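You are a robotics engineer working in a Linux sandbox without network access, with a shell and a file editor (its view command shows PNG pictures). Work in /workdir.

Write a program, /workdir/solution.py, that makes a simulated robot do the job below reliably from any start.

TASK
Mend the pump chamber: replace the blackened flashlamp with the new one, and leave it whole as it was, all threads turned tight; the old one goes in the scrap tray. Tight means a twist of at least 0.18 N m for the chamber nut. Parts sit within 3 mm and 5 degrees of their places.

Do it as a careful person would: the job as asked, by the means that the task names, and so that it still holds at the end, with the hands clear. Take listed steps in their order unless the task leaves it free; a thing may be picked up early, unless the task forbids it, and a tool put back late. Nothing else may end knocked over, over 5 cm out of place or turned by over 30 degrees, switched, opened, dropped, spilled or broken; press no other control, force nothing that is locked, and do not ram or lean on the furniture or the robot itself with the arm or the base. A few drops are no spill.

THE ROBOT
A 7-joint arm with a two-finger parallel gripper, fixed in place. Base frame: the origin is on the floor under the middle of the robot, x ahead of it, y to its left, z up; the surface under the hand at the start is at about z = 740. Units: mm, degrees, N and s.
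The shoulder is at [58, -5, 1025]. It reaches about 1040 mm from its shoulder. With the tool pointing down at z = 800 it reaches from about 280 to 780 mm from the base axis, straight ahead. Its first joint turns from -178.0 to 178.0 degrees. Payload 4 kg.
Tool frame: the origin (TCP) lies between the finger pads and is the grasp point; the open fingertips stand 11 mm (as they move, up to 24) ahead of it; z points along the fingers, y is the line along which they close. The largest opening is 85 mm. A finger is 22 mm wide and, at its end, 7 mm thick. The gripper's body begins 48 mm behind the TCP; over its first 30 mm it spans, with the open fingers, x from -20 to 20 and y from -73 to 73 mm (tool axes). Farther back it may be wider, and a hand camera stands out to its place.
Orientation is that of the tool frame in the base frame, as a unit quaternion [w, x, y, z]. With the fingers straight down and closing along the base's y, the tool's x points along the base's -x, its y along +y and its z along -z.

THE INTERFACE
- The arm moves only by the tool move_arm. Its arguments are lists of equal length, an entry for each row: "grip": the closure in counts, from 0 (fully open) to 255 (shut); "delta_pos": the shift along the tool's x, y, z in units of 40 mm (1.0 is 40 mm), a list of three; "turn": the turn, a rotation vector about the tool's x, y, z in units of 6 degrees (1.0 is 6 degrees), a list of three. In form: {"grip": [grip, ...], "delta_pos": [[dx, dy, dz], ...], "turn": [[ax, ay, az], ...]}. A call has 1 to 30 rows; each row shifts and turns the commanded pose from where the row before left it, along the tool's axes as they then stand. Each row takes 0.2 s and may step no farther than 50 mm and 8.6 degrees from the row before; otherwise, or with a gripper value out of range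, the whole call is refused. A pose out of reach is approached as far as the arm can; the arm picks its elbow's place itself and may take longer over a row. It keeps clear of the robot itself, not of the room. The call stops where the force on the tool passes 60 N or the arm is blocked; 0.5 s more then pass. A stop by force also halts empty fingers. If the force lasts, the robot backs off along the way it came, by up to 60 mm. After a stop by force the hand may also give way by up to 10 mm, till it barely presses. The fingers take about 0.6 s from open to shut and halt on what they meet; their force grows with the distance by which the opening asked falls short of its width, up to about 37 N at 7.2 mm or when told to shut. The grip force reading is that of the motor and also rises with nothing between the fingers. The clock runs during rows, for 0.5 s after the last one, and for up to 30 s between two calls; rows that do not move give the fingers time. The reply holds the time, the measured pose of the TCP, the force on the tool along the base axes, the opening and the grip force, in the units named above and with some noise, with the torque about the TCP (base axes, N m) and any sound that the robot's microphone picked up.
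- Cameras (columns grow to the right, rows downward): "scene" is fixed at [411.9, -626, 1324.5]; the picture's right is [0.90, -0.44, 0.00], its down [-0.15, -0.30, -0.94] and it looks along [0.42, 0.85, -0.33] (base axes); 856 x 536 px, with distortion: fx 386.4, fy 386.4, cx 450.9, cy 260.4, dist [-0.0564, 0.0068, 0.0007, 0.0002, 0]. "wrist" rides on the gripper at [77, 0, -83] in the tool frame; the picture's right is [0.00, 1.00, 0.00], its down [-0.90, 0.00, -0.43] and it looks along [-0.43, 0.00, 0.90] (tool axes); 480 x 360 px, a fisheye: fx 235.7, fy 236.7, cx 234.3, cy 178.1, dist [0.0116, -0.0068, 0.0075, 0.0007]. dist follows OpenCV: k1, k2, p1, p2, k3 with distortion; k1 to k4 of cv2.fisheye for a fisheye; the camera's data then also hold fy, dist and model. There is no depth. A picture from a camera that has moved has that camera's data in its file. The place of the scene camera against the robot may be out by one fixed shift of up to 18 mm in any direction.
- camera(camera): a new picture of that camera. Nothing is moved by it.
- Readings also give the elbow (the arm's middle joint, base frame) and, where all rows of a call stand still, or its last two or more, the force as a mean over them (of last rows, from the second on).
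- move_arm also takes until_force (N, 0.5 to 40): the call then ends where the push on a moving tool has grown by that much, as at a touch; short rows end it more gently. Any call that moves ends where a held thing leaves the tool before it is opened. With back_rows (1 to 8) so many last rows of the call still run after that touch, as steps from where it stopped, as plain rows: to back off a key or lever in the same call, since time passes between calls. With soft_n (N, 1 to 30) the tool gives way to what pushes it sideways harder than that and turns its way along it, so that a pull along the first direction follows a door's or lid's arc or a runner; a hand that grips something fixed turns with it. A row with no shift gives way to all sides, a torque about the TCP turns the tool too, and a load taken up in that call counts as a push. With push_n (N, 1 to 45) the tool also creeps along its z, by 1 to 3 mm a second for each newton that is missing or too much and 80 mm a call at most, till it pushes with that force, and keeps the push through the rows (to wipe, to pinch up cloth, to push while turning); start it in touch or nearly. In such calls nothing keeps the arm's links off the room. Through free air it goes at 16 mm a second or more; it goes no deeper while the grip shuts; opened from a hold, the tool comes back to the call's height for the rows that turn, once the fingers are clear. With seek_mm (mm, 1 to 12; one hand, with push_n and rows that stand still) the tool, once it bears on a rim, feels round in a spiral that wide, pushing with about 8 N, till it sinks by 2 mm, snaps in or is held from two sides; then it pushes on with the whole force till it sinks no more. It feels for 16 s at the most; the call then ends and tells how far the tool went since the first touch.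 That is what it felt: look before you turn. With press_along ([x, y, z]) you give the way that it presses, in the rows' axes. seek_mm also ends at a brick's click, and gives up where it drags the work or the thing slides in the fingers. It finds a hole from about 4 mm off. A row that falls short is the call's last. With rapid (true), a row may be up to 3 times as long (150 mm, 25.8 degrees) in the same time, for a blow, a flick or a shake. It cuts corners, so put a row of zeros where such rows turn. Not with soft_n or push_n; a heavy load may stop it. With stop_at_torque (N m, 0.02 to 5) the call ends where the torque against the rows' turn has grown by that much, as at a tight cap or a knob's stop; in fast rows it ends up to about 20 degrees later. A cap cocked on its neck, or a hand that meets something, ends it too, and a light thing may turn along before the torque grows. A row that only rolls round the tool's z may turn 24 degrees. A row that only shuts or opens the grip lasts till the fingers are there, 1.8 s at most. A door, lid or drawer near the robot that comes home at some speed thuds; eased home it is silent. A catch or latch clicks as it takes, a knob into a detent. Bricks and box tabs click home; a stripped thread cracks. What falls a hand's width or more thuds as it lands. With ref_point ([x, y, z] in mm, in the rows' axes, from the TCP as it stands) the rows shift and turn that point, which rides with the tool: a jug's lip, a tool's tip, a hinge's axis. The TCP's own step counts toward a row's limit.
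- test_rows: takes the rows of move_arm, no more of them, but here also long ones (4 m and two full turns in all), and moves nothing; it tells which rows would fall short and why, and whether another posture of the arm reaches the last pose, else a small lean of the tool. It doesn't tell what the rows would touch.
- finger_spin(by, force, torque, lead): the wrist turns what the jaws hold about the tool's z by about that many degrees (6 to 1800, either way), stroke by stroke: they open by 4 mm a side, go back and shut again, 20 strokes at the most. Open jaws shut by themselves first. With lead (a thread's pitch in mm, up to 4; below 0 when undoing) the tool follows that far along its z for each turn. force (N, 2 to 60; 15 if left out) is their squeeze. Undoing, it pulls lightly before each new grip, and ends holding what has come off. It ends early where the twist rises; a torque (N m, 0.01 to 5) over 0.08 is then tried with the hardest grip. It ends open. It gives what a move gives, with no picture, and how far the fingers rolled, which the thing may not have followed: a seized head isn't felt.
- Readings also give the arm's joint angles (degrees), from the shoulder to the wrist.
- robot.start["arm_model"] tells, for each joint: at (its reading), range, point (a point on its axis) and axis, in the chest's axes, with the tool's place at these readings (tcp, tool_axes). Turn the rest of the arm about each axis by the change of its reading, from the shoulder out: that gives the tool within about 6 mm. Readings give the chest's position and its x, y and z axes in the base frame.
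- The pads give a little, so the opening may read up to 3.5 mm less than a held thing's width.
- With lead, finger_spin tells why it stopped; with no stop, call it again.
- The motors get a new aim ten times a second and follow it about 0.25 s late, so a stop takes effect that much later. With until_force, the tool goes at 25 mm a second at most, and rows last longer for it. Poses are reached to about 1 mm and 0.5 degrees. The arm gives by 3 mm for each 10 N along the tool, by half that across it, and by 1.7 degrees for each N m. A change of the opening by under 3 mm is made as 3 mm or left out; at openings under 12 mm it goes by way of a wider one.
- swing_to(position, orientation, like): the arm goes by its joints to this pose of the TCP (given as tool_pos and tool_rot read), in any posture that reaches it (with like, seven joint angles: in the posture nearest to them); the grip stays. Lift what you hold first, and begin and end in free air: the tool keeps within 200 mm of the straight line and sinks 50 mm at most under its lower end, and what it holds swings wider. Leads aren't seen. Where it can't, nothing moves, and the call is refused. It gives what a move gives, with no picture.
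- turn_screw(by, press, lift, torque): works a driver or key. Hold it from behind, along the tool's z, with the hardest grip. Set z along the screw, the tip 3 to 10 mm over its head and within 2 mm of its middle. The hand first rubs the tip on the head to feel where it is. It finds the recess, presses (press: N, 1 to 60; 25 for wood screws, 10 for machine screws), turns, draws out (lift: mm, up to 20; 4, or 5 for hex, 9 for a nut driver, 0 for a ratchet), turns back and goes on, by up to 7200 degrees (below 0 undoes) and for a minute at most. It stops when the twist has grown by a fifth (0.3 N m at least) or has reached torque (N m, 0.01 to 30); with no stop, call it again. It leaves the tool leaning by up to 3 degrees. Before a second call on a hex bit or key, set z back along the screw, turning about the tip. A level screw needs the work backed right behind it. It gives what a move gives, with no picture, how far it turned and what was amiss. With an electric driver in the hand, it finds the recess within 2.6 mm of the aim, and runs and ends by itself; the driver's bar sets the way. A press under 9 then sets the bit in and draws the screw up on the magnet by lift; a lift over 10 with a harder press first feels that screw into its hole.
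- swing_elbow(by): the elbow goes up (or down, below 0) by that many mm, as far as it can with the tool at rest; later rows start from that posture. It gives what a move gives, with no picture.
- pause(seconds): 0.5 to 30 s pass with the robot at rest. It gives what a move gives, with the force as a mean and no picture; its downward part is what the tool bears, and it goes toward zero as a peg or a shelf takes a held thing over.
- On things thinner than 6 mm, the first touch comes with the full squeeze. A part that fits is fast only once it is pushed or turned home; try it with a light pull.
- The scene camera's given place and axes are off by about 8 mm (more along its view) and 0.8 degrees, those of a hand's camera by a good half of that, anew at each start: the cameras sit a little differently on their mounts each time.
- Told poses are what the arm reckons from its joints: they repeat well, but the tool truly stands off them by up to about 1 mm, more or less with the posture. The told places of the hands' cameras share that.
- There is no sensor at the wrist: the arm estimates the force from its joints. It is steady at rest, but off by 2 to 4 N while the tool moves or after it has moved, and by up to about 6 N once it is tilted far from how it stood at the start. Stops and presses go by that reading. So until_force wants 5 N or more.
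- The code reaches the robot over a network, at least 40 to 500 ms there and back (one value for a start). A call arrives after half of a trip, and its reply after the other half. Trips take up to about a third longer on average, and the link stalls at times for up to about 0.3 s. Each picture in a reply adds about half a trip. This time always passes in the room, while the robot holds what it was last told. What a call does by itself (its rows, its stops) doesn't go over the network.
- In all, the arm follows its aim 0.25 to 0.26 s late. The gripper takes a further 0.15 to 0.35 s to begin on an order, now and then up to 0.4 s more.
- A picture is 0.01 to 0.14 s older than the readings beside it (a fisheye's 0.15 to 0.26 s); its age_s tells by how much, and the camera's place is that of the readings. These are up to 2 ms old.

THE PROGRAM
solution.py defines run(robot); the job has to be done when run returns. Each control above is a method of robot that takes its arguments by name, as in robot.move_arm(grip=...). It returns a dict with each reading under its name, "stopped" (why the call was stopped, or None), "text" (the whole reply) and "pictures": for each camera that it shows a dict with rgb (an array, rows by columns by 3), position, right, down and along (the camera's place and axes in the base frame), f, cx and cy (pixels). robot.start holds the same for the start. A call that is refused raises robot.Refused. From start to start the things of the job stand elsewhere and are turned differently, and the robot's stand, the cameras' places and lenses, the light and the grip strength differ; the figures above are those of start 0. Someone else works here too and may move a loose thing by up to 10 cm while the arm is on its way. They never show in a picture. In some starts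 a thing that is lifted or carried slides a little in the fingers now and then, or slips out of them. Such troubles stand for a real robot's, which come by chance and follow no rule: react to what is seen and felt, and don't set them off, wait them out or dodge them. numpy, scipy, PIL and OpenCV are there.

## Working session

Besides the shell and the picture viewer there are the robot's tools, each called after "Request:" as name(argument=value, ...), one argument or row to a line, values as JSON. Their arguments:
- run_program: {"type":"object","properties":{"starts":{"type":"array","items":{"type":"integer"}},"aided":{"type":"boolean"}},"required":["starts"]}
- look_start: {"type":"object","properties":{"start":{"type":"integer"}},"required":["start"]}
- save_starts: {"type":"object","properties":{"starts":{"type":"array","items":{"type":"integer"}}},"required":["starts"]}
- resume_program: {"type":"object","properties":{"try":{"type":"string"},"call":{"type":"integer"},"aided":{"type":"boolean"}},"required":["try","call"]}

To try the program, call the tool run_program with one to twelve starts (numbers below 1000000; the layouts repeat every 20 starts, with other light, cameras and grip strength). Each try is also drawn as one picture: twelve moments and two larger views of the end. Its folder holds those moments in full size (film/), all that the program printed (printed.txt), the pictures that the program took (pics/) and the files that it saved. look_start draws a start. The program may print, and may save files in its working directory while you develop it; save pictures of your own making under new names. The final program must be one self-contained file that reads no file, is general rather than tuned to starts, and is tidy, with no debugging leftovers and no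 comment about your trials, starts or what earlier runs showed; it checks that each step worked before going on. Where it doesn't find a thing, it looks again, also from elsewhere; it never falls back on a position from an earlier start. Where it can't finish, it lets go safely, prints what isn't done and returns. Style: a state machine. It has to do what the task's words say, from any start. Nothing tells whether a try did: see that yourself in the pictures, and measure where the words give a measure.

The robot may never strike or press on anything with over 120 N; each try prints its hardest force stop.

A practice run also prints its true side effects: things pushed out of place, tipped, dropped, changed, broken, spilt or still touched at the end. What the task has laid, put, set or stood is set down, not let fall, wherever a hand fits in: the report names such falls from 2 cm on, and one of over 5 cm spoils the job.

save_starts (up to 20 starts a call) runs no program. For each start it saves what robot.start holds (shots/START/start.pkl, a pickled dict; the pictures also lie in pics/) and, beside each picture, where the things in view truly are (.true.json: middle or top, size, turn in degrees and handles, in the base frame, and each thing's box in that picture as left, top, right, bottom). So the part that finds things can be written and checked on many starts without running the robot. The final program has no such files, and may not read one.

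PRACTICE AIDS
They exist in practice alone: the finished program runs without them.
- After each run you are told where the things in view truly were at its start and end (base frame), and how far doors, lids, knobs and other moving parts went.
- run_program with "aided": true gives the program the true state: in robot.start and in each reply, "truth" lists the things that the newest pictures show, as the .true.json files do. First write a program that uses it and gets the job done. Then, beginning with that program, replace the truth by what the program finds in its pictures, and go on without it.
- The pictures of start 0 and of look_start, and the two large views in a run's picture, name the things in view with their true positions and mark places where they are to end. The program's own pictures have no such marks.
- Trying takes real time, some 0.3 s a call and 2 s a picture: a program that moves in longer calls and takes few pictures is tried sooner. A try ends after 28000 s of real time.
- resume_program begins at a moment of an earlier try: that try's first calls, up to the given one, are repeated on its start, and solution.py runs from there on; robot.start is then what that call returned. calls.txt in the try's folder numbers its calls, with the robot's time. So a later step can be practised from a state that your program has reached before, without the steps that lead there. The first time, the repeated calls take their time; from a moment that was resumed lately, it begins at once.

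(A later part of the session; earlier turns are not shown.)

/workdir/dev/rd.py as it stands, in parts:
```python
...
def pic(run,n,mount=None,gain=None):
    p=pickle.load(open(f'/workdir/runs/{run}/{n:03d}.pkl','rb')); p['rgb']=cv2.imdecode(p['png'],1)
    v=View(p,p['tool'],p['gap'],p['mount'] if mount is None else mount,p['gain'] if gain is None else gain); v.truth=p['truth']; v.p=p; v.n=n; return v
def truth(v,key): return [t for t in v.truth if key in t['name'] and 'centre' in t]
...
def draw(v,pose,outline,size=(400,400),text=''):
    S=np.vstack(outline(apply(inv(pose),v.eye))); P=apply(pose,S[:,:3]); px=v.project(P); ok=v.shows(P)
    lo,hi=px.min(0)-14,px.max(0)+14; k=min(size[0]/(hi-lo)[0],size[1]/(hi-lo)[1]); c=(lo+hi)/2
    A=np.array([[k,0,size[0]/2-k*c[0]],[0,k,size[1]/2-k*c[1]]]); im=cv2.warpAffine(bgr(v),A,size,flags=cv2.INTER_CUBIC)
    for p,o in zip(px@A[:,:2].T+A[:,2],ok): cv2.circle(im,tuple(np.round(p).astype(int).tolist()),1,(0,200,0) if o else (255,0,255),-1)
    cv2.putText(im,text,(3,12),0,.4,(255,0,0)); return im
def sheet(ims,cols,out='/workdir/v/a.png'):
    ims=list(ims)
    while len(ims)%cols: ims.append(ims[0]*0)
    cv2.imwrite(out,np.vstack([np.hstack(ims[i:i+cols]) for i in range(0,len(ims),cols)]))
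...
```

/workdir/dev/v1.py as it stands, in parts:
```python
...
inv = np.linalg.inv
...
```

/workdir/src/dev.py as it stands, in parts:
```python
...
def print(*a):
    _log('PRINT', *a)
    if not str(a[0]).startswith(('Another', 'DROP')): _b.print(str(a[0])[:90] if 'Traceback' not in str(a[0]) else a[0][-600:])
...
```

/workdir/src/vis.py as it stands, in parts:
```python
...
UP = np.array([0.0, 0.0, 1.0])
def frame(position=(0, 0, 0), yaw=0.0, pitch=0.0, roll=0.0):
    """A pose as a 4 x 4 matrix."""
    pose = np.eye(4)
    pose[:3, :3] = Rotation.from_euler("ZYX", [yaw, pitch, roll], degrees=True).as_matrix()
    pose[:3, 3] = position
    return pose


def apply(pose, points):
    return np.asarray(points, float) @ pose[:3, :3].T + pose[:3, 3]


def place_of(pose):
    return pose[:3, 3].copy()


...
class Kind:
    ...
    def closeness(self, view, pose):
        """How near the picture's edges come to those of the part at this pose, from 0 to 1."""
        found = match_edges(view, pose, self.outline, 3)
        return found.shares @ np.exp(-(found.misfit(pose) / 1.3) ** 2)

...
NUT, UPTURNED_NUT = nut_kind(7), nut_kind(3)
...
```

```bash
cd /workdir && cat dev/t18.py && cat dev/rd.py && cat dev/ed.py && cat src/dev.py
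```

```text
# nut: slide detector and measuring, with and without the lower rim
from rd import *
import vis, collections
def old(eye): return [ring(12.7, 7, ANY, 48), ring(3.1, 7, DARKER, 16)]
def mk(d,r=12.7,merge=False):
    def f(eye):
        lo=ring(r,7-d,ANY,48); lo=lo[lo[:,6:9]@eye<-0.3*norm(eye)]
        return [np.vstack([ring(12.7,7,ANY,48),lo]),ring(3.1,7,DARKER,16)] if merge else [ring(12.7,7,ANY,48),lo,ring(3.1,7,DARKER,16)]
    return f
from dataclasses import replace
K={'old':replace(NUT,outline=old),'8':replace(NUT,outline=mk(8)),'9':replace(NUT,outline=mk(9)),'10':replace(NUT,outline=mk(10)),'9m':replace(NUT,outline=mk(9,merge=True)),'10m':replace(NUT,outline=mk(10,merge=True))}
H=collections.defaultdict(list); M=collections.defaultdict(list)
for f in sorted(glob.glob('../runs/0[23][037]_*/log.txt')):
    r=f.split('/')[2]
    if r<'023': continue
    L=open(f).read()
    for n in re.findall(r'hold nut #(\d+)',L):
        v=pic(r,int(n)); T=truth(v,'nut')
        if not T: continue
        t=min(T,key=lambda t:norm(t['centre']-place_of(v.tool))); loc=apply(inv(v.tool),t['centre'])
        if t['tilt']>20 or norm(loc[:2])>4: continue
        h0=v.p['hold'].copy(); h0[2,3]=loc[2]; s=np.arange(-8,12.5,.5)
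        for k,kind in K.items():
            sc=np.array([kind.closeness(v,v.tool@frame(x*UP)@h0) for x in s]); near=abs(s)<=1.5
            H[k].append((sc[near].max()-sc[abs(s)>2.5].max(), s[near][sc[near].argmax()], sc[near].max()))
    for st,n in re.findall(r'sees \w+ nut (\w+) #(\d+) True',L)[::2]:
        v=pic(r,int(n)); T=truth(v,'nut')
        if not T: continue
        t=min(T,key=lambda t:norm(t['centre']-place_of(v.tool)))
        if t['tilt']>20: continue
        for k,kind in K.items():
            P=frame(t['centre']+(0,0,v.p['chamber'][2,3]-740)); p,q=kind.measure(v,P@frame((1.5,-1.5,0))); M[k,st].append((q,norm((p-P)[:2,3])))
for k in H: a=np.array(H[k]); print('held',k,len(a),'margin',np.sort(a[:,0])[:6],np.median(a[:,0]),'bias',a[:,1].mean().round(2),'score',np.median(a[:,2]))
for k in sorted(M): a=np.array(M[k]); print('meas',k,len(a),'q',np.sort(a[:,0])[:5],np.median(a[:,0]).round(2),'err',a[:,1].mean().round(2),a[:,1].max().round(2))
import pickle,glob,sys,cv2,numpy as np,re
sys.path.insert(0,'/workdir/src')
from vis import *
np.set_printoptions(precision=2,suppress=True,linewidth=200)
def pic(run,n,mount=None,gain=None):
    p=pickle.load(open(f'/workdir/runs/{run}/{n:03d}.pkl','rb')); p['rgb']=cv2.imdecode(p['png'],1)
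    v=View(p,p['tool'],p['gap'],p['mount'] if mount is None else mount,p['gain'] if gain is None else gain); v.truth=p['truth']; v.p=p; v.n=n; return v
def truth(v,key): return [t for t in v.truth if key in t['name'] and 'centre' in t]
def bgr(v): return np.ascontiguousarray(np.clip(v.rgb,0,255).astype(np.uint8)[...,::-1])
def draw(v,pose,outline,size=(400,400),text=''):
    S=np.vstack(outline(apply(inv(pose),v.eye))); P=apply(pose,S[:,:3]); px=v.project(P); ok=v.shows(P)
    lo,hi=px.min(0)-14,px.max(0)+14; k=min(size[0]/(hi-lo)[0],size[1]/(hi-lo)[1]); c=(lo+hi)/2
    A=np.array([[k,0,size[0]/2-k*c[0]],[0,k,size[1]/2-k*c[1]]]); im=cv2.warpAffine(bgr(v),A,size,flags=cv2.INTER_CUBIC)
    for p,o in zip(px@A[:,:2].T+A[:,2],ok): cv2.circle(im,tuple(np.round(p).astype(int).tolist()),1,(0,200,0) if o else (255,0,255),-1)
    cv2.putText(im,text,(3,12),0,.4,(255,0,0)); return im
def sheet(ims,cols,out='/workdir/v/a.png'):
    ims=list(ims)
    while len(ims)%cols: ims.append(ims[0]*0)
    cv2.imwrite(out,np.vstack([np.hstack(ims[i:i+cols]) for i in range(0,len(ims),cols)]))
if __name__=='__main__':
    run=sys.argv[1]; ims=[]
    for n in sys.argv[2:]:
        im=bgr(pic(run,int(n))); cv2.putText(im,n,(3,14),0,.5,(0,255,0)); ims.append(im)
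    sheet(ims,min(3,len(ims)))
def edit(path, *pairs):
    s=open(path).read()
    for a,b in pairs:
        assert s.count(a)==1,(s.count(a),a)
        s=s.replace(a,b)
    open(path,'w').write(s)
def block(path,start,end,new):
    s=open(path).read(); assert s.count(start)==1,(s.count(start),start)
    i=s.index(start); j=s.index(end,i+len(start)); open(path,'w').write(s[:i]+new+s[j:])
V='/workdir/src/vis.py'; C='/workdir/src/ctl.py'; D='/workdir/src/dev.py'


# ================= development hooks (not part of the final program)
import pickle as _pk, time as _time, traceback as _tb, builtins as _b, sys as _sys
_LOG = open('log.txt', 'w'); _N = [0]; _J = [None]
def _log(*a):
    _b.print(f"{_J[0].arm.reply['t']:7.1f}" if _J[0] else '', *[np.round(x, 2).tolist() if isinstance(x, (np.ndarray, float)) else x for x in a], file=_LOG, flush=True)
def print(*a):
    _log('PRINT', *a)
    if not str(a[0]).startswith(('Another', 'DROP')): _b.print(str(a[0])[:90] if 'Traceback' not in str(a[0]) else a[0][-600:])
_KEY = {'nut': 'nut', 'cover': 'chamber cover', 'reflector': 'refl', 'old lamp': 'black', 'new lamp': 'new', 'scrap tray': 'tray'}
def _true(view, part, pose):
    T = [t for t in getattr(view, 'truth', []) if _KEY[part.name] in t['name'] and 'centre' in t]
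    if not T: return ''
    t = min(T, key=lambda t: norm(t['centre'] - place_of(pose)))
    return f"true-est {np.round(t['centre'] - place_of(pose), 1).tolist()} yaw {t['yaw']} tilt {t['tilt']}"
def _look(self):
    r = self.robot.camera(camera='wrist'); v = self.view(r); T = r.get('truth') or []; v.truth = T['things'] if isinstance(T, dict) else T
    _N[0] += 1; v.n = _N[0]; self.lastview = v; j = _J[0]
    d = dict(r['pictures']['wrist']); d['png'] = cv2.imencode('.png', d.pop('rgb'))[1]
    d.update(tool=self.tool, gap=self.gap, mount=self.mount, gain=self.gain, truth=v.truth, chamber=j.chamber, hold=j.hold, held=j.held and j.held.name)
    _pk.dump(d, open(f'{v.n:03d}.pkl', 'wb')); return v
Arm.look = _look
def _wrap(cls, name, after):
    f = getattr(cls, name)
    def g(self, *a, **k):
        r = f(self, *a, **k); after(self, r, *a, **k); return r
    setattr(cls, name, g)
_wrap(Handler, '__init__', lambda s, r, *a: _J.__setitem__(0, s))
_sees = Handler.sees
def _sees2(s, part, view, *a):
    p, q = part.kind.measure(view, part.pose); d = place_of(p) - place_of(part.pose); r = _sees(s, part, view, *a)
    _log('sees', _sys._getframe(1).f_code.co_name, part.name, 'seated' if part.seated else 'loose', f'#{view.n}', bool(r), 'q', float(q), 'shift', d[:2], _true(view, part, part.pose)); return r
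Handler.sees = _sees2
_wrap(Handler, 'check_hold', lambda s, r, *a: _log('hold', s.held.name, f'#{s.arm.lastview.n}', s.hold[[0, 2], 3], 'pitch', float(np.degrees(s.hold[2, 0])), 'z', float((s.arm.tool @ s.hold)[2, 3] - s.bench), r, _true(s.arm.lastview, s.held, s.arm.tool @ s.hold)))
_wrap(Handler, 'note_found', lambda s, r, p, *a: _log('found', p.name, f'#{s.arm.lastview.n}', apply(inv(s.chamber), place_of(p.pose)), yaw_of(p.pose), _true(s.arm.lastview, p, p.pose)))
_wrap(Handler, 'parking_spot', lambda s, r, p, *a: _log('park', p.name, apply(inv(s.chamber), place_of(r))))
_wrap(Handler, 'lower', lambda s, r, g, *a: _log('lower', s.held.name, r, 'dz', float((s.arm.tool @ s.hold - g)[2, 3])))
_wrap(Arm, 'spin', lambda s, r, **k: _log('spin', k['by'], r, place_of(s.tool), s.gap, s.reply['grasp_force']))
_wrap(Arm, 'touch', lambda s, r, p, **k: _log('touch', r, place_of(s.tool) - p, s.reply['ft_force']))
_wrap(Arm, 'read', lambda s, r, reply: [_log('SOUND', k, reply[k]) for k in reply if 'sound' in k or 'hear' in k] + [_log('STOP', r) for _ in [0] if r and 'as much as' not in r and 'amount asked' not in r])
_wrap(Job, 'tighten', lambda s, r, n: _log('tighten', r))
_wrap(Job, 'wring', lambda s, r, n, **k: _log('wring', k, r[:30]))
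_wrap(Handler, 'fit_nearby', lambda s, r, p, k, v: _log('nearby', p.name, k.levels, f'#{v[-1].n}', *([] if r[0] is None else [apply(inv(s.chamber), place_of(r[0])), angles_of(r[0]), 'q', float(r[1]), _true(v[-1], p, r[0])])))
_wrap(Job, 'feel_height', lambda s, r, *a: _log('felt', float(r), float(r - s.bench)))
for _s in State:
    if _s is not State.DONE: _wrap(Job, _s.name.lower(), lambda s, r: _log('STATE ->', r.name))
_wrap(Job, 'calibrate', lambda s, r: _log('cal', place_of(s.arm.mount), place_of(s.chamber), yaw_of(s.chamber), s.arm.gain))
_run = run
def run(robot):
    try: _run(robot)
    except Exception: print(_tb.format_exc())
    T = robot.camera(camera='scene').get('truth') or []
    for t in T:
        if 'centre' in t and any(k in t['name'] for k in _KEY.values()): _log('END', t['name'], apply(inv(_J[0].chamber), t['centre']), t['yaw'], t['tilt'])
```

```bash
cd /workdir && sed -n 1,400p src/ctl.py
```

```text
@dataclass(eq=False)
class Part:
    name: str
    kind: Kind
    pose: np.ndarray         # where it was last seen
    seat: np.ndarray = None  # where it goes in the chamber
    seated: bool = False


# ---------------------------------------------------------------------------------- the arm

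class Setback(Exception):
    """A step failed, but another go may mend it."""


class Stuck(Exception):
    """The job can't go on."""


def upright(heading):
    """The angles of the tool pointing down. Its heading is the bearing of its x, where the camera is."""
    return heading, 0.0, 180.0


def tool_angles(tool, heading_near):
    heading, pitch, roll = angles_of(tool)
    return np.array([nearest(heading, heading_near), pitch, nearest(roll, 180)])


class Arm:
    """Moves the tool to poses in the base frame, and takes pictures with the hand camera."""

    SHUT = 255
    STILL = (0, 0, 0, 0, 0, 0)

    def __init__(self, robot):
        self.robot = robot
        self.mount, self.gain = np.eye(4), np.ones(3)  # the camera's corrections: pose and white balance
        self.grip = 0
        model = robot.start["arm_model"]
        shoulder, elbow, wrist = np.array(model["point"])[1:6:2]
        self.shoulder = shoulder + robot.start["chest position"]
        self.reach, self.hand_length = norm(elbow - shoulder) + norm(wrist - elbow) - 15, norm(model["tcp"] - wrist)
        self.read(robot.start)
        self.rebase()

    def read(self, reply):
        self.reply, self.gap = reply, reply["finger_gap"]
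        self.tool = frame(reply["tool_pos"])
        self.tool[:3, :3] = Rotation.from_quat(np.roll(reply["tool_rot"], -1)).as_matrix()
        return reply["stopped"] or ""

    def rebase(self):
        """Take the measured pose for the commanded one. The heading counts turns as the wrist does."""
        wrist = self.reply["joint angles"][-1] + math.degrees(math.atan2(self.tool[1, 3], self.tool[0, 3]))
        self.aim, self.angles = self.tool.copy(), tool_angles(self.tool, wrist)

    @property
    def position(self):
        return place_of(self.aim)

    @property
    def heading(self):
        return self.angles[0]

    def within_reach(self, position, angles):
        """These angles, leant outwards if the wrist could not get there otherwise."""
        tool, axis = frame(position, *angles), np.cross(position - self.shoulder, UP)
        for _ in range(15):
            if norm(apply(tool, -self.hand_length * UP) - self.shoulder) > self.reach:
                tool[:3, :3] = Rotation.from_rotvec(axis / norm(axis), degrees=True).as_matrix() @ tool[:3, :3]
        return tool_angles(tool, angles[0])

    def send(self, rows, **guard):
        for first in range(0, len(rows), 30):
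            batch = np.array(rows[first:first + 30])
            stop = self.read(self.robot.move_arm(grip=[self.grip] * len(batch), delta_pos=(batch[:, :3] / 40).tolist(),
                                                 turn=(batch[:, 3:] / 6).tolist(), **guard))
            if stop:
                self.rebase()
                return stop
        return ""

    def move(self, position, angles=None, step=30.0, wait=0, **guard):
        """Wait for some rows, then go in a straight line, so many mm a row. Gives the reason if it was stopped."""
        angles = self.within_reach(position, self.angles if angles is None else angles)
        shift, turn = position - self.position, angles - self.angles
        count = max(1, math.ceil(norm(shift) / step), math.ceil(norm(turn) / 7))
        rows, aim = [], self.aim
        for share in np.arange(1, count + 1) / count:
            goal = frame(self.position + share * shift, *self.angles + share * turn)
            change, aim = inv(aim) @ goal, goal
            rows.append(np.r_[place_of(change), Rotation.from_matrix(change[:3, :3]).as_rotvec(degrees=True)])
        stop = self.send([self.STILL] * wait + rows + [self.STILL] * 2, **guard)
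        if stop:
            return stop
        error = inv(aim) @ self.tool
        if norm(place_of(error)) > 6 or norm(angles_of(error)) > 4:
            self.rebase()
            return "the pose is out of reach"
        # Rows are relative, so the reckoned aim is drawn towards each measured pose: a little, if it is near.
        pull = 0.25 if norm(place_of(error)) < 2 else 1.0
        self.aim, self.angles = aim @ frame(pull * place_of(error), *pull * angles_of(error)), angles
        return ""

    def go(self, position, angles=None, step=30.0, **guard):
        """A move that has to arrive."""
        stop = self.move(position, angles, step, **guard)
        if stop:
            raise Setback(stop)

    def touch(self, position):
        """Creep towards a position and come to rest. Tells whether something was in the way."""
        stop = self.move(position, step=1.2, until_force=6)
        self.rest()
        return bool(stop)

    def rub(self, way):
        """Press down lightly and go to and fro, so that what is held drops into a close fit."""
        middle = self.position - 1.5 * UP
        for side in 1.5, -1.5, 0:
            self.move(middle + side * way, step=0.4)

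    def wring(self, degrees, **guard):
        """Shut the fingers hard and roll clockwise in one call, so that a twist counts from the open hand."""
        self.grip = self.SHUT
        return self.move(self.position, upright(self.heading - degrees), wait=5, **guard)

    def square_up(self, position):
        """Swing to a position in free air, with the elbow up and every joint near the middle of its range."""
        with suppress(self.robot.Refused):
            self.read(self.robot.swing_to(position=position, orientation=[0, 1, 0, 0], like=[0, 20, 0, 80, 0, 80, 0]))
            self.rebase()

    def rest(self, rows=3):
        self.send([self.STILL] * rows)

    def counts(self, gap):
        return round(self.SHUT * max(1 - gap / 85, 0))

    def set_gap(self, gap):
        self.grip = self.counts(gap)
        self.rest()

    def spin(self, **settings):
        """Gives the reason if it was stopped, and how far the fingers rolled."""
        stop = self.read(self.robot.finger_spin(**settings))
        self.grip = self.SHUT if self.reply["grasp_force"] > 8 else self.counts(self.gap)
        self.rebase()
        return stop, abs(float(self.reply.get("fingers rolled", 0)))

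    def view(self, reply):
        return View(reply["pictures"]["wrist"], self.tool, self.gap, self.mount, self.gain)

    def look(self):
        return self.view(self.robot.camera(camera="wrist"))


# ---------------------------------------------------------------------------------- handling

CLEARANCE = 88      # over the bench, of the fingertips or of what they carry
SLACK = 14          # of the open fingers round a part
VERY_SURE = 0.72    # the least sureness for a part that may be anywhere
SURE = 0.6          # for one that is measured where it is expected
FAIRLY_SURE = 0.35  # for one that is only checked there, against any background
BASE = 170, 70, 24  # the size of the chamber's base
NUDGES = ((0, 0), (0, 0), (1, 0), (-1, 0), (0, 1), (0, -1), (2, 0), (-2, 0))


class Handler:
    """Finds, picks up and puts down parts round the chamber."""

    def __init__(self, robot):
        self.arm = Arm(robot)
        self.chamber = frame((540, 0, 740), -90)  # on the bench, with x along the chamber
        self.parts = []
        self.at_hand = None                # the part that is being worked on
        self.held, self.hold = None, None  # the part in the fingers, and its pose in the tool's frame

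    @property
    def bench(self):
        return self.chamber[2, 3]

    @property
    def lengthwise(self):
        """The nearer heading along the chamber."""
        return nearest(yaw_of(self.chamber), 90 if self.arm.heading > 10 else -90, 180)

    @property
    def crosswise(self):
        return nearest(yaw_of(self.chamber) + 90, 0, 180)

    @property
    def clear_height(self):
        hanging = self.hold[2, 3] + self.held.kind.size[2] / 2 if self.held else 0
        return self.bench + CLEARANCE + max(hanging, fingertip(0))

    def outwards(self, place):
        """The heading at which both fingers stand alike far from the chamber."""
        x, y, _ = apply(inv(self.chamber), place)
        return nearest(yaw_of(self.chamber) + math.degrees(math.atan2(y, x - np.clip(x, -80, 80))), -10, 180)

    def rise(self):
        if self.arm.position[2] < self.clear_height - 2:
            self.arm.go(at_height(self.arm.position, self.clear_height), step=10)

    def travel(self, position, heading):
        """Go over a position, high enough to pass over the chamber."""
        self.rise()
        self.arm.go(at_height(position, max(position[2], self.clear_height)), upright(heading), 18 if self.held else 35)

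    # Finding

    def look_at(self, place, heading, height):
        """A picture with a place in the middle of what the fingers leave free."""
        over = frame((min(place[0], self.chamber[0, 3] + 110), place[1], self.bench + height), heading)
        self.travel(apply(over, (0.18 * (height + 83) - 77, 0, 0)), heading)
        if self.arm.grip and not self.held:
            self.arm.set_gap(85)
        return self.arm.look()

    def look_round(self, place):
        """Pictures to search in, each with the middle and the radius of its field."""
        yield self.look_at(place, self.crosswise, 170), place, 170
        for offset in 0, 200, -200:
            middle = apply(self.chamber, (offset, 0, 0))
            yield self.look_at(middle, self.crosswise, 250), middle, 300
        for heading in -90, 90:
            yield self.look_at(place, heading, 180), place, 220

    def is_twin(self, part, pose):
        """Whether another part of the same name is known to be at this pose."""
        return any(norm((other.pose - pose)[:2, 3]) < 20 for other in self.parts
                   if other.name == part.name and other is not part)

    def on_bench(self, part):
        return part.pose[2, 3] - part.kind.size[2] / 2 < self.bench + 2

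    def spot(self, part, view, middle, radius):
        """The pose at which a picture best shows the part lying on the bench, if it does."""
        kind, best, best_merit = part.kind, None, 0.55
        for guess, colour_score in kind.candidates(view, at_height(middle, self.bench + kind.size[2] / 2), radius):
            pose, sureness = kind.measure(view, guess)
            if sureness > VERY_SURE and sureness * colour_score > best_merit and not self.is_twin(part, pose):
                best, best_merit = pose, sureness * colour_score
        return best

    def note_found(self, part, pose, view):
        """Take up a new pose. A round part's x is set so that the fingers have the most room."""
        def room(yaw):
            local = grid(14, 36, 2)
            free = view.colours(apply(frame(at_height(place_of(pose), self.bench), yaw), local))["bench"]
            return round(free[abs(local[..., 1]) > 20].mean(), 1)

        if part.kind.period:
            yaw = nearest(yaw_of(pose), yaw_of(part.pose), part.kind.period)
        else:
            yaw = max(self.outwards(place_of(pose)) + np.array([0, 30, -30, 60, -60, 90]), key=room)
        part.pose, part.seated = pose @ frame(yaw=yaw - yaw_of(pose)), False

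    def find(self, part):
        """Search the bench for a part."""
        for view, middle, radius in self.look_round(place_of(part.pose)):
            pose = self.spot(part, view, middle, radius)
            if pose is not None:
                return self.note_found(part, pose, view)
        raise Stuck(f"the {part.name} is nowhere to be seen")

    def look_about(self, place):
        """Pictures of a place from three sides."""
        return [self.look_at(place + side, self.crosswise, 140) for side in ((-50, 60, 0), (-50, -60, 0), (10, 0, 0))]

    def fit_nearby(self, part, kind, views):
        """The pose, at any height and slant, at which the pictures best show a part near where it was."""
        def possible(pose):
            bottom = apply(inv(self.chamber), place_of(pose)) - (kind.size[2] / 2 - 4) * UP
            return not (abs(bottom) < np.multiply(BASE, (0.5, 0.5, 1))).all() and not self.is_twin(part, pose)

        def promise(pose):
            return sum(kind.likeness(view, pose) * kind.closeness(view, pose) for view in views)

        guesses = [part.seat]
        for height in self.bench + kind.size[2] / 2 + np.arange(0, 72, 8):
            place = at_height(place_of(part.pose), height)
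            guesses.append(frame(place, yaw_of(part.pose)))
            guesses += [guess for guess, _ in kind.candidates(views[-1], place, 100, step=2)]
        fits = [kind.triangulate(views, guess) for guess in sorted(filter(possible, guesses), key=promise)[-6:]]
        return max((fit for fit in fits if possible(fit[0])), key=lambda fit: fit[1], default=(None, 0))

    def find_again(self, part):
        """Search near where a part was, then on the whole bench."""
        views = self.look_about(place_of(part.pose))
        kinds = [part.kind] if part.kind.period else [NUT, UPTURNED_NUT]
        pose, sureness, kind = max(((*self.fit_nearby(part, kind, views), kind) for kind in kinds),
                                   key=lambda fit: fit[1])
        if sureness < 0.55:
            return self.find(part)
        part.kind, off_seat = kind, place_of(pose) - place_of(part.seat)
        if norm(off_seat[:2]) < 2.5 and off_seat[2] < 2.5:
            part.pose, part.seated = part.seat if kind.period else frame(off_seat) @ part.seat, True
        else:
            lying = frame(at_height(place_of(pose), self.bench + kind.size[2] / 2), yaw_of(pose))
            self.note_found(part, lying if distance(pose, lying) < 2 else pose, views[-1])

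    def sees(self, part, view, least=FAIRLY_SURE):
        """Whether a picture shows the part about where it was. Its pose is brought up to date."""
        pose, sureness = part.kind.measure(view, part.pose)
        if sureness < least or distance(pose, part.pose) > (3 if part.seated else 6):
            return False
        if sureness > SURE and not (part.seated and part.kind.period):
            part.pose = pose
        return True

    def parking_spot(self, part, later=()):
        """A free place on the bench, if possible away from its front edge, that leaves room for later parts."""
        step = 2
        local = grid(240, 160, step)
        x, y, points = local[..., 0], local[..., 1], apply(self.chamber, local)
        views = [self.look_at(place_of(self.chamber) - (back, 0, 0), self.crosswise, 250) for back in (85, 0)]
        free = cv2.medianBlur(np.any([view.colours(points)["bench"] for view in views], axis=0).astype(np.uint8), 3)
        in_reach = abs(norm(points[..., :2], axis=-1) - 540) < 220
        for other in sorted([part, *later], key=lambda each: -each.kind.size[0]):
            length, width, height = other.kind.size
            roomy, tight = (cv2.erode(free, np.ones(((width + spare) // step, (length + spare) // step), np.uint8)) > 0
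                            for spare in (56, 42))
            fits = tight & in_reach & box(420 - length, 260 - width)(x, y)
            if not fits.any():
                continue
            cost = norm(points - place_of(other.seat), axis=-1) - 0.3 * points[..., 0] + 200 * ~roomy
            spot = local[fits][np.argmin(cost[fits])]
            if other is part:
                place = apply(self.chamber, spot + height / 2 * UP)
                return frame(place, yaw_of(part.seat) if part.kind.period else self.outwards(place))
            free[box(length, width)(x - spot[0], y - spot[1])] = 0
        raise Setback(f"the bench has no room for the {part.name}")

    # Picking up

    def grasp_for(self, part):
        """The tool's position and angles: along the part, with the camera off the back of the bench."""
        heading = nearest(yaw_of(part.pose), -10, 180)
        if apply(frame(place_of(part.pose), heading), (77, 0, 0))[0] > self.chamber[0, 3] + 185:
            heading -= math.copysign(180, heading)
        tool = part.pose @ frame(part.kind.depth * UP, heading - yaw_of(part.pose), roll=180)
        return place_of(tool), tool_angles(tool, heading)

    def approach(self, part):
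        """Bring the open fingers round a part, making sure on the way that it is still there."""
        arm, self.at_hand = self.arm, part
        for least in SURE if self.on_bench(part) else FAIRLY_SURE, FAIRLY_SURE:
            self.travel(place_of(part.pose), self.grasp_for(part)[1][0])
            arm.set_gap(part.kind.thickness + SLACK)
            if self.sees(part, arm.look(), least):
                break
            self.find_again(part)
        else:
            raise Setback(f"the {part.name} can't be made out from close by")
        position, angles = self.grasp_for(part)
        arm.go(position + (arm.position - position)[2] * part.pose[:3, 2], angles)
        if arm.move(position, step=3, until_force=8) and norm(arm.position - position) > part.kind.leeway:
            part.pose = part.pose @ frame(yaw=0 if part.kind.period else 60)
            raise Setback(f"the fingers met something on the way down to the {part.name}")
        if not self.sees(part, arm.look()):
            raise Setback(f"the {part.name} is no longer between the fingers")

    def hold_on(self, part):
        """The pose of a part in the fingers that have shut on it. They centre it and square it up."""
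        if abs(self.arm.gap - part.kind.thickness) > 3.5:
            raise Setback(f"the fingers did not shut on the {part.name}")
        x, _, z = place_of(inv(self.arm.tool) @ part.pose)
        backwards = part.kind.period and part.pose[:3, 0] @ self.arm.tool[:3, 0] < 0
        return frame((x, 0, z), 180 * bool(backwards), roll=180)

    def pick_up(self, part):
        self.approach(part)
        self.arm.set_gap(0)
        if not part.seated:
            self.sees(part, self.arm.look())
        hold = self.hold_on(part)
        if self.arm.move(self.arm.position + 12 * UP, step=2, until_force=15):
            raise Setback(f"the {part.name} did not come up")
        self.held, self.hold, part.seated = part, hold, False

    def check_hold(self):
        """Make sure that the part is still in the fingers, and see whether it has slid."""
        arm, kind = self.arm, self.held.kind
        if arm.gap < kind.thickness - 3.5:
            raise Setback(f"the {self.held.name} slipped out of the fingers")
        view, holds = arm.look(), [frame(slide * UP) @ self.hold for slide in np.arange(0, 12.5, 0.5)]
        scores = [kind.closeness(view, arm.tool @ hold) for hold in holds]
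        if max(scores) > max(scores[:3]) + 0.1:
            self.hold = holds[np.argmax(scores)]

    # Putting down

    def tool_for(self, pose):
        """The tool's position and angles that bring the held part to a pose."""
        tool = pose @ inv(self.hold)
```

```bash
cd /workdir && sed -n 400,790p src/ctl.py
```

```text
        tool = pose @ inv(self.hold)
        return place_of(tool), tool_angles(tool, 0)

    def lower(self, goal):
        """Carry the held part over a pose and lower it. Tells whether it came to rest at that height."""
        def is_down():
            self.check_hold()
            return (arm.tool @ self.hold - goal)[2, 3] < (2.4 if seating else 9)

        arm, seating = self.arm, goal is self.held.seat
        self.rise()
        self.check_hold()
        position, angles = self.tool_for(goal)
        self.travel(position, angles[0])
        headroom = (self.held.kind.size[2] + 2) * UP
        for nudge in NUDGES if seating else NUDGES[:1]:
            self.check_hold()
            position, angles = self.tool_for(goal @ frame((*nudge, 0)))
            bottom = position - 14 * UP
            touched = arm.move(position + headroom, angles, step=3, until_force=8) or arm.touch(bottom)
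            if seating and not is_down():
                arm.rub(goal[:3, 1])
                touched = arm.touch(bottom)
            if touched and is_down():
                return True
            arm.go(at_height(arm.position, max(arm.position[2] + 3, position[2] + headroom[2])), step=5)
        return False

    def let_go(self):
        """Open the fingers and withdraw them upwards."""
        part, self.held = self.held, None
        part.pose = self.arm.tool @ self.hold
        self.arm.set_gap(part.kind.thickness + SLACK)
        self.arm.go(self.arm.position + 25 * UP, step=6)
        self.travel(self.arm.position, self.arm.heading)

    def put_back(self):
        """Set the held part down where it was taken from, or else on a free place."""
        if not (self.lower(self.held.pose) or self.lower(self.parking_spot(self.held))):
            raise Setback(f"the {self.held.name} can't be set down")
        self.let_go()

    def transfer(self, part, goal):
        """Move a part to a pose, and see that it is there."""
        if not self.held:
            self.pick_up(part)
        if not self.lower(goal):
            raise Setback(f"the {part.name} would not go down into its place")
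        self.let_go()
        part.pose, part.seated = goal, goal is part.seat
        if not self.sees(part, self.arm.look()):
            raise Setback(f"the {part.name} doesn't lie where it was put")
        self.at_hand = None

    def park(self, part, later=()):
        if not self.on_bench(part):
            self.transfer(part, self.parking_spot(part, later))

    def get_clear(self):
        """After a setback: see what the fingers still have, and go up."""
        arm, part = self.arm, self.held
        arm.rest(6)
        if part and arm.gap < part.kind.thickness - 3.5:
            part.pose, self.held = arm.tool @ self.hold, None
        elif not part and arm.grip == arm.SHUT and arm.gap > 3:
            arm.set_gap(arm.gap + SLACK)
        arm.move(at_height(arm.position, max(arm.position[2], self.clear_height)), step=10)


# ---------------------------------------------------------------------------------- the job

# Heights over the bench.
COVER_TOP, COVER_SEAT, REFLECTOR_SEAT, LAMP_SEAT, NUT_LOOSE, NUT_HOME, TRAY_FLOOR = 61, 43.5, 39, 40, 74, 68, 4
STUD = 81           # from the chamber's middle
PITCH = 1.0
TIGHT = 0.18        # N m
TWIST_ERROR = 0.1   # N m, of the arm's reading
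GOES = 7            # at any one state


class State(Enum):
    FIND_CHAMBER = "find the chamber"
    CALIBRATE = "measure the chamber"
    TAKE_STOCK = "find the new lamp and the scrap tray"
    REMOVE_NUT = "take off the nuts"
    REMOVE_COVER = "take off the cover"
    REMOVE_REFLECTOR = "take out the reflector"
    READ_POLARITY = "find the red contact"
    SCRAP_OLD_LAMP = "lay the old lamp in the scrap tray"
    FIT_NEW_LAMP = "fit the new lamp"
    FIT_REFLECTOR = "put back the reflector"
    FIT_COVER = "put back the cover"
    SET_NUT = "set the nuts on their studs"
    RUN_DOWN_NUT = "screw the nuts down"
    TIGHTEN_NUTS = "turn the nuts tight"
    INSPECT = "look the work over"
    RECOVER = "see where things are"
    DONE = "done"


class Job(Handler):
    """The states. Each has a method of its name that returns the next state, and may be run again after a setback."""

    def add_part(self, name, kind, place):
        seat = self.chamber @ frame(place)
        self.parts.append(Part(name, kind, seat, seat, seated=True))
        return self.parts[-1]

    def spot_cover(self, view, radius):
        """The cover on the chamber, as the camera sees it before it is calibrated."""
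        guesses = COVER.candidates(view, at_height(view.eye, self.bench + COVER_SEAT), radius, step=3)
        doubt = (15, 15, 15, 5, 0.5, 0.5)
        fits = [fit_pose([view], cover_outline, guess, doubt, (16, 8, 4, 2.5)) for guess, _ in guesses]
        pose, confirmed = max(fits, key=lambda fit: fit[1], default=(None, 0))
        return pose if confirmed > 0.6 else None

    def feel_height(self, place, expected):
        """The height of what is at a place, by two touches with the shut fingers."""
        self.travel(at_height(place, expected + fingertip(0) + 25), self.lengthwise)
        self.arm.set_gap(0)
        heights = []
        for lift in 4, 25:
            if not self.arm.touch(at_height(place, expected + fingertip(0) - 20)):
                raise Setback("the chamber was seen but can't be felt")
            heights.append(self.arm.tool[2, 3] - fingertip(0))
            self.arm.go(self.arm.position + lift * UP, step=10)
        return min(heights)

    def feel_nut(self, nut):
        """How high a nut on its stud is over the bench."""
        half = NUT.size[2] / 2
        height = self.feel_height(place_of(nut.pose), self.bench + NUT_HOME + half) - half
        nut.pose = frame(at_height(place_of(nut.pose), height), yaw_of(nut.seat))
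        return height - self.bench

    def turn_nut(self, nut, rise):
        """Screw the nut between the fingers so far up its stud, or down if that is negative."""
        arm, way, turns = self.arm, math.copysign(1, rise), abs(rise) / PITCH
        for _ in range(6):
            arm.go(place_of(nut.pose) + (NUT.depth + 1) * UP, upright(self.crosswise))
            stop, rolled = arm.spin(by=-way * 360 * min(turns, 3), force=37, lead=-way * PITCH,
                                    torque=0.8 if rise > 0 else 0.3)
            done = min(rolled / 360, turns)
            nut.pose, turns = frame(way * PITCH * done * UP) @ nut.pose, turns - done
            if "come off" in stop:
                self.held, self.hold = nut, frame((NUT.depth + 1) * UP, roll=180)
            if self.held or turns < 0.1:
                return

    def unscrew(self, nut):
        """Turn a nut till it is in the fingers, or loose on the tip of its stud."""
        height = self.feel_nut(nut)
        self.approach(nut)
        if nut.seated:
            nut.seat = frame(at_height(place_of(nut.pose), self.bench + NUT_LOOSE), yaw_of(nut.seat))
            self.turn_nut(nut, max(NUT_LOOSE - height, 0) + 0.7)
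            nut.seated = False

    def wring(self, nut, **guard):
        """One tightening stroke with the hardest grip. Gives the reason if it was stopped."""
        self.arm.go(place_of(nut.pose) + NUT.depth * UP, upright(self.crosswise + 28))
        stop = self.arm.wring(56, **guard)
        self.arm.set_gap(NUT.thickness + SLACK)
        return stop

    def tighten(self, nut):
        """Turn a nut till the pads slip on it. Tells whether it took enough twist on the way."""
        self.approach(nut)
        self.wring(nut)
        tight = any("torque" in self.wring(nut, stop_at_torque=TIGHT + TWIST_ERROR) for _ in range(4))
        for _ in range(2):
            self.wring(nut)
        return tight

    def find_tray(self):
        """Search till the tray has been seen from right above."""
        for _ in range(3):
            before = self.tray.pose
            self.find(self.tray)
            if distance(self.tray.pose, before) < 30:
                return
        raise Setback("the scrap tray doesn't stay where it was seen")

    def find_chamber(self):
        arm = self.arm
        lookouts = [(500, -250), (500, 250), (650, 0), (400, 0)]
        arm.square_up([500, 0, 1080])
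        cover = self.spot_cover(arm.look(), 500)
        while True:
            if cover is not None:
                self.chamber = frame(at_height(place_of(cover), self.bench), nearest(yaw_of(cover), -90, 180))
                cover = self.spot_cover(self.look_at(place_of(cover), self.lengthwise, 250), 200)
            if cover is not None:
                break
            if not lookouts:
                raise Stuck("the pump chamber is nowhere to be seen")
            cover = self.spot_cover(self.look_at(lookouts.pop(0), arm.heading, 340), 500)
        top = self.feel_height(place_of(cover), cover[2, 3] + COVER_TOP - COVER_SEAT)
        self.chamber = frame(at_height(place_of(cover), top - COVER_TOP), nearest(yaw_of(cover), -90, 180))
        return State.CALIBRATE

    def calibrate(self):
        """Look at the cover from three sides, then solve for the chamber's pose and the camera's mount."""
        arm, matches = self.arm, []
        first, across = self.lengthwise, self.crosswise
        viewpoints = ((first, (-25, 0, 170)), (first, (0, 0, 112)),
                      (across, (-30, STUD, 125)), (across, (-30, 0, 112)), (across, (-30, -STUD, 125)),
                      (2 * across - first, (0, 0, 112)), (2 * across - first, (-25, 0, 170)))
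        arm.set_gap(85)
        for heading, offset in viewpoints:
            self.travel(apply(frame(place_of(self.chamber), heading), offset), heading)
            view = arm.look()
            cover = self.spot_cover(view, 150)
            if cover is not None:
                turn = frame(yaw=180 * (cover[:3, 0] @ self.chamber[:3, 0] < 0))
                matches.append(match_edges(view, cover @ turn, cover_outline, 2))
        if len(matches) < 6:
            raise Setback("the cover can't be made out from close by")

        def poses(values):
            return frame(values[:3], *values[3:6]), self.chamber @ frame((*values[6:8], 0), values[8])

        def errors(values):
            mount, chamber = poses(values)
            for found in matches:
                found.view.camera = found.view.told @ mount
            return np.concatenate([found.misfit(chamber @ frame(COVER_SEAT * UP)) for found in matches])

        solution = least_squares(errors, least_squares(errors, np.zeros(9)).x, loss="cauchy", f_scale=0.5)
        if np.median(abs(solution.fun)) > 0.7:
            raise Setback("the pictures of the cover don't agree")
        arm.mount, self.chamber = poses(solution.x)
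        return State.TAKE_STOCK

    def take_stock(self):
        view, points = self.look_at(place_of(self.chamber), self.crosswise, 250), apply(self.chamber, grid(150, 140, 4))
        bench_colours = view.sample(view.project(points))[view.shows(points)] + 1
        self.arm.gain = self.arm.gain * np.median(bench_colours[:, 1:2] / bench_colours, axis=0)
        self.parts = []
        self.nuts = [self.add_part("nut", NUT, (end, 0, NUT_LOOSE)) for end in (STUD, -STUD)]
        self.nuts_on, self.nuts_off, self.nuts_tight = list(self.nuts), [], []
        self.cover = self.add_part("cover", COVER, COVER_SEAT * UP)
        self.reflector = self.add_part("reflector", REFLECTOR, REFLECTOR_SEAT * UP)
        self.old_lamp = self.add_part("old lamp", OLD_LAMP, LAMP_SEAT * UP)
        self.new_lamp = Part("new lamp", NEW_LAMP, self.chamber)
        self.tray = Part("scrap tray", TRAY, self.chamber)
        self.find(self.new_lamp)
        self.find(self.tray)
        return State.REMOVE_NUT

    def remove_nut(self):
        nut, *others = self.nuts_on
        if not self.on_bench(nut):
            spot = self.parking_spot(nut, [*others, self.cover, self.reflector])
            if nut.seated:
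                self.unscrew(nut)
            self.transfer(nut, spot)
        self.nuts_off.append(self.nuts_on.pop(0))
        return State.REMOVE_NUT if self.nuts_on else State.REMOVE_COVER

    def remove_cover(self):
        self.park(self.cover, [self.reflector])
        return State.REMOVE_REFLECTOR

    def remove_reflector(self):
        self.park(self.reflector)
        return State.READ_POLARITY

    def read_polarity(self):
        """A lamp's red end belongs in the red contact."""
        view = self.look_at(place_of(self.chamber), self.crosswise, 150)
        contacts = [apply(self.chamber, grid(10, 9, 1) + (end, 0, LAMP_SEAT + 4)) for end in (55, -55)]
        ahead, behind = (view.colours(points)["red"].mean() for points in contacts)
        if abs(ahead - behind) < 0.3:
            raise Setback("the red contact can't be told from the other")
        seat = self.chamber @ frame(LAMP_SEAT * UP, 0 if ahead > behind else 180)
        self.old_lamp.pose = self.old_lamp.seat = self.new_lamp.seat = seat
        return State.SCRAP_OLD_LAMP

    def scrap_old_lamp(self):
        self.find_tray()
        place = at_height(place_of(self.tray.pose), self.bench + TRAY_FLOOR + OLD_LAMP.size[2] / 2)
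        self.transfer(self.old_lamp, frame(place, nearest(yaw_of(self.tray.pose), yaw_of(self.old_lamp.pose), 180)))
        return State.INSPECT if self.new_lamp.seated else State.FIT_NEW_LAMP

    def fit_new_lamp(self):
        self.transfer(self.new_lamp, self.new_lamp.seat)
        return State.FIT_REFLECTOR

    def fit_reflector(self):
        self.transfer(self.reflector, self.reflector.seat)
        return State.FIT_COVER

    def fit_cover(self):
        self.transfer(self.cover, self.cover.seat)
        return State.SET_NUT

    def set_nut(self):
        nut = self.nuts_off[0]
        if not nut.seated:
            self.transfer(nut, nut.seat)
        return State.RUN_DOWN_NUT

    def run_down_nut(self):
        nut = self.nuts_off[0]
        for _ in range(3):
            self.approach(nut)
            if not nut.seated:
                return State.SET_NUT
            self.turn_nut(nut, self.bench + NUT_HOME - 0.3 - nut.pose[2, 3])
            if abs(self.feel_nut(nut) - NUT_HOME) < 0.7:
                nut.pose = frame((NUT_HOME - NUT_LOOSE) * UP) @ nut.seat
                self.nuts_on.append(self.nuts_off.pop(0))
                return State.SET_NUT if self.nuts_off else State.TIGHTEN_NUTS
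        print("A nut binds before it is down, so it is set on anew.")
        self.unscrew(nut)
        return State.SET_NUT

    def tighten_nuts(self):
        self.nuts_tight += [nut for nut in self.nuts if nut not in self.nuts_tight and self.tighten(nut)]
        if len(self.nuts_tight) < len(self.nuts):
            raise Setback("the twist on a nut stays too low")
        return State.INSPECT

    def inspect(self):
        self.find_tray()
        lamp = self.old_lamp
        if not self.sees(lamp, self.look_at(place_of(lamp.pose), self.crosswise, 130)):
            self.find_again(lamp)
        ends = apply(inv(self.tray.pose) @ lamp.pose, [(end * OLD_LAMP.size[0] / 2, 0, 0) for end in (1, -1)])
        if (abs(ends) > np.array(TRAY.size) / 2).any():
            return State.SCRAP_OLD_LAMP
        view = self.look_at(place_of(self.chamber), self.crosswise, 200)
        for part in self.cover, *self.nuts:
            if not self.sees(part, view):
                raise Setback(f"the {part.name} doesn't show in its place")
        return State.DONE

    def recover(self):
        self.get_clear()
        if self.held:
            self.put_back()
        if self.at_hand:
            self.find_again(self.at_hand)
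        return self.step

    def give_up(self, reason):
        """Tell what is left, set down what the fingers hold, and get clear."""
        states = list(State)
        left = states[states.index(self.step):states.index(State.RECOVER)]
        print(f"Stopped: {reason}. Not done: {'; '.join(state.value for state in left)}.")
        for _ in range(3):
            with suppress(Setback, self.arm.robot.Refused):
                self.get_clear()
                if self.held:
                    self.put_back()
                return

    def work(self):
        state, goes = State.FIND_CHAMBER, Counter()
        while state is not State.DONE:
            if state is not State.RECOVER:
                self.step = state
            goes[self.step, state] += 1
            if goes[self.step, state] > GOES:
                raise Stuck(f"too many goes to {state.value}")
            try:
                state = getattr(self, state.name.lower())()
            except Setback as setback:
                print(f"Another go to {state.value}: {setback}")
                state = State.RECOVER


def run(robot):
    job = Job(robot)
    try:
        job.work()
    except (Stuck, robot.Refused) as reason:
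        job.give_up(reason)
    else:
        print("The new lamp is in, the chamber is shut and tight, and the old lamp is in the scrap tray.")
```

```bash
cd /workdir/dev && sed -i "s/P=frame(t\['centre'\]+(0,0/P=frame(np.array(t['centre'])+(0,0/" t18.py && time python3 t18.py
```

```text
held old 261 margin [-0.22  0.31  0.35  0.35  0.35  0.36] 0.5551799786227773 bias -0.34 score 0.8649067029904225
held 8 261 margin [0.06 0.08 0.08 0.09 0.11 0.11] 0.3395959767718898 bias -0.07 score 0.686509528668104
held 9 261 margin [-0.09  0.1   0.16  0.16  0.17  0.18] 0.4954108438584061 bias -0.1 score 0.8167575122592408
held 10 261 margin [-0.33  0.24  0.27  0.28  0.31  0.33] 0.5598381408047509 bias -0.38 score 0.8664183643304433
held 9m 261 margin [-0.17  0.27  0.28  0.31  0.33  0.34] 0.5708362763258669 bias -0.27 score 0.8476792227952258
held 10m 261 margin [-0.29  0.31  0.34  0.35  0.35  0.35] 0.5980606305571676 bias -0.38 score 0.8759986364908265
meas ('10', 'loose') 148 q [0.83 0.84 0.84 0.85 0.86] 0.96 err 0.71 1.88
meas ('10', 'seated') 296 q [0.72 0.74 0.74 0.78 0.78] 0.94 err 0.62 1.74
meas ('10m', 'loose') 148 q [0.85 0.85 0.86 0.86 0.87] 0.96 err 0.71 1.88
meas ('10m', 'seated') 296 q [0.78 0.79 0.8  0.8  0.81] 0.91 err 0.62 1.74
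meas ('8', 'loose') 148 q [0.6  0.6  0.6  0.61 0.61] 0.75 err 0.75 1.85
meas ('8', 'seated') 296 q [0.58 0.58 0.6  0.61 0.61] 0.71 err 0.66 1.79
meas ('9', 'loose') 148 q [0.69 0.71 0.72 0.76 0.79] 0.95 err 0.76 1.88
meas ('9', 'seated') 296 q [0.72 0.75 0.76 0.76 0.77] 0.92 err 0.66 1.75
meas ('9m', 'loose') 148 q [0.81 0.83 0.83 0.84 0.84] 0.96 err 0.76 1.88
meas ('9m', 'seated') 296 q [0.78 0.8  0.8  0.8  0.82] 0.9 err 0.66 1.75
meas ('old', 'loose') 148 q [0.82 0.82 0.83 0.84 0.84] 0.97 err 0.71 1.86
meas ('old', 'seated') 296 q [0.8  0.81 0.82 0.82 0.82] 0.91 err 0.62 1.73
real	1m22.292s
user	1m20.660s
sys	0m0.354s
```

```bash
cd /workdir/dev && cat > t19.py <<'E'
from rd import *
v=pic('030_start28',109); T=truth(v,'nut'); t=min(T,key=lambda t:norm(t['centre']-place_of(v.tool))); print(t, apply(inv(v.tool),t['centre']), v.p['hold'][:3,3], v.gap)
s=np.arange(-8,12.5,.5); h0=v.p['hold']
print(np.array([NUT.closeness(v,v.tool@frame(x*UP)@h0) for x in s]))
ims=[draw(v,v.tool@frame(x*UP)@h0,NUT.outline,text=str(x)) for x in (0,9)]
v=pic('030_start28',110); ims.append(draw(v,v.tool@h0,NUT.outline))
sheet(ims,3)
E
python3 t19.py; grep -n -B6 -A8 '#109 ' ../runs/030_start28/log.txt | cut -c1-200
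```

```text
{'name': 'chamber nut', 'centre': [541.0, -1.0, 837.0], 'size': [26.0, 26.0, 14.0], 'yaw': -6.0, 'tilt': 0, 'foot_top_z': [830.0, 844.0]} [ 0.13  0.02 16.4 ] [ 0.1  0.  18. ] 25.6
[0.16 0.13 0.12 0.15 0.15 0.19 0.2  0.21 0.22 0.27 0.4  0.59 0.76 0.83 0.76 0.61 0.42 0.27 0.16 0.1  0.08 0.11 0.09 0.12 0.11 0.12 0.12 0.13 0.17 0.21 0.21 0.25 0.3  0.33 0.34 0.33 0.31 0.27 0.22
 0.19 0.15]
129-  911.8 sees transfer cover seated #104 True q 0.99 shift [0.05, -0.02] true-est [-0.5, 0.3, -0.9] yaw -90.0 tilt 0
130-  911.8 STATE -> SET_NUT
131-  916.2 sees approach nut loose #105 True q 0.81 shift [0.19, -0.35] true-est [-0.4, 0.6, -0.4] yaw 53.0 tilt 0
132-  924.8 sees approach nut loose #106 True q 0.9 shift [-0.1, 0.04] true-est [-0.4, 0.5, -0.4] yaw 53.0 tilt 0
133-  926.5 sees pick_up nut loose #107 True q 0.87 shift [-0.12, -0.03] true-est [-0.2, 0.6, -0.4] yaw 53.0 tilt 0
134-  931.4 hold nut #108 [0.1, 18.0] pitch 0.0 z 94.9 None true-est [-0.5, 0.7, -0.3] yaw 53.0 tilt 0
135:  934.0 hold nut #109 [0.1, 27.0] pitch 0.0 z 86.0 None true-est [-0.0, 0.0, 10.6] yaw -6.0 tilt 0
136-  941.6 touch False [0.54, 0.2, 1.0] [-0.1, 1.0, 0.8]
137-  941.6 hold nut #110 [0.1, 27.0] pitch 0.0 z 68.0 None true-est [-1.0, 0.2, 10.6] yaw -6.0 tilt 0
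138-  941.6 lower nut True dz -6.0
139-  946.4 sees transfer nut seated #111 True q 1.0 shift [-0.11, 0.12] true-est [-0.3, 0.2, -0.4] yaw -10.0 tilt 0
140-  946.4 STATE -> RUN_DOWN_NUT
141-  948.8 sees approach nut seated #112 True q 1.0 shift [0.1, -0.1] true-est [-0.4, 0.3, -0.4] yaw -10.0 tilt 0
142-  952.4 sees approach nut seated #113 True q 0.98 shift [0.19, 0.04] true-est [-0.6, 0.2, -0.4] yaw -10.0 tilt 0
143- 1111.9 touch True [0.86, 0.05, 26.3] [0.4, 1.3, 0.9]
```

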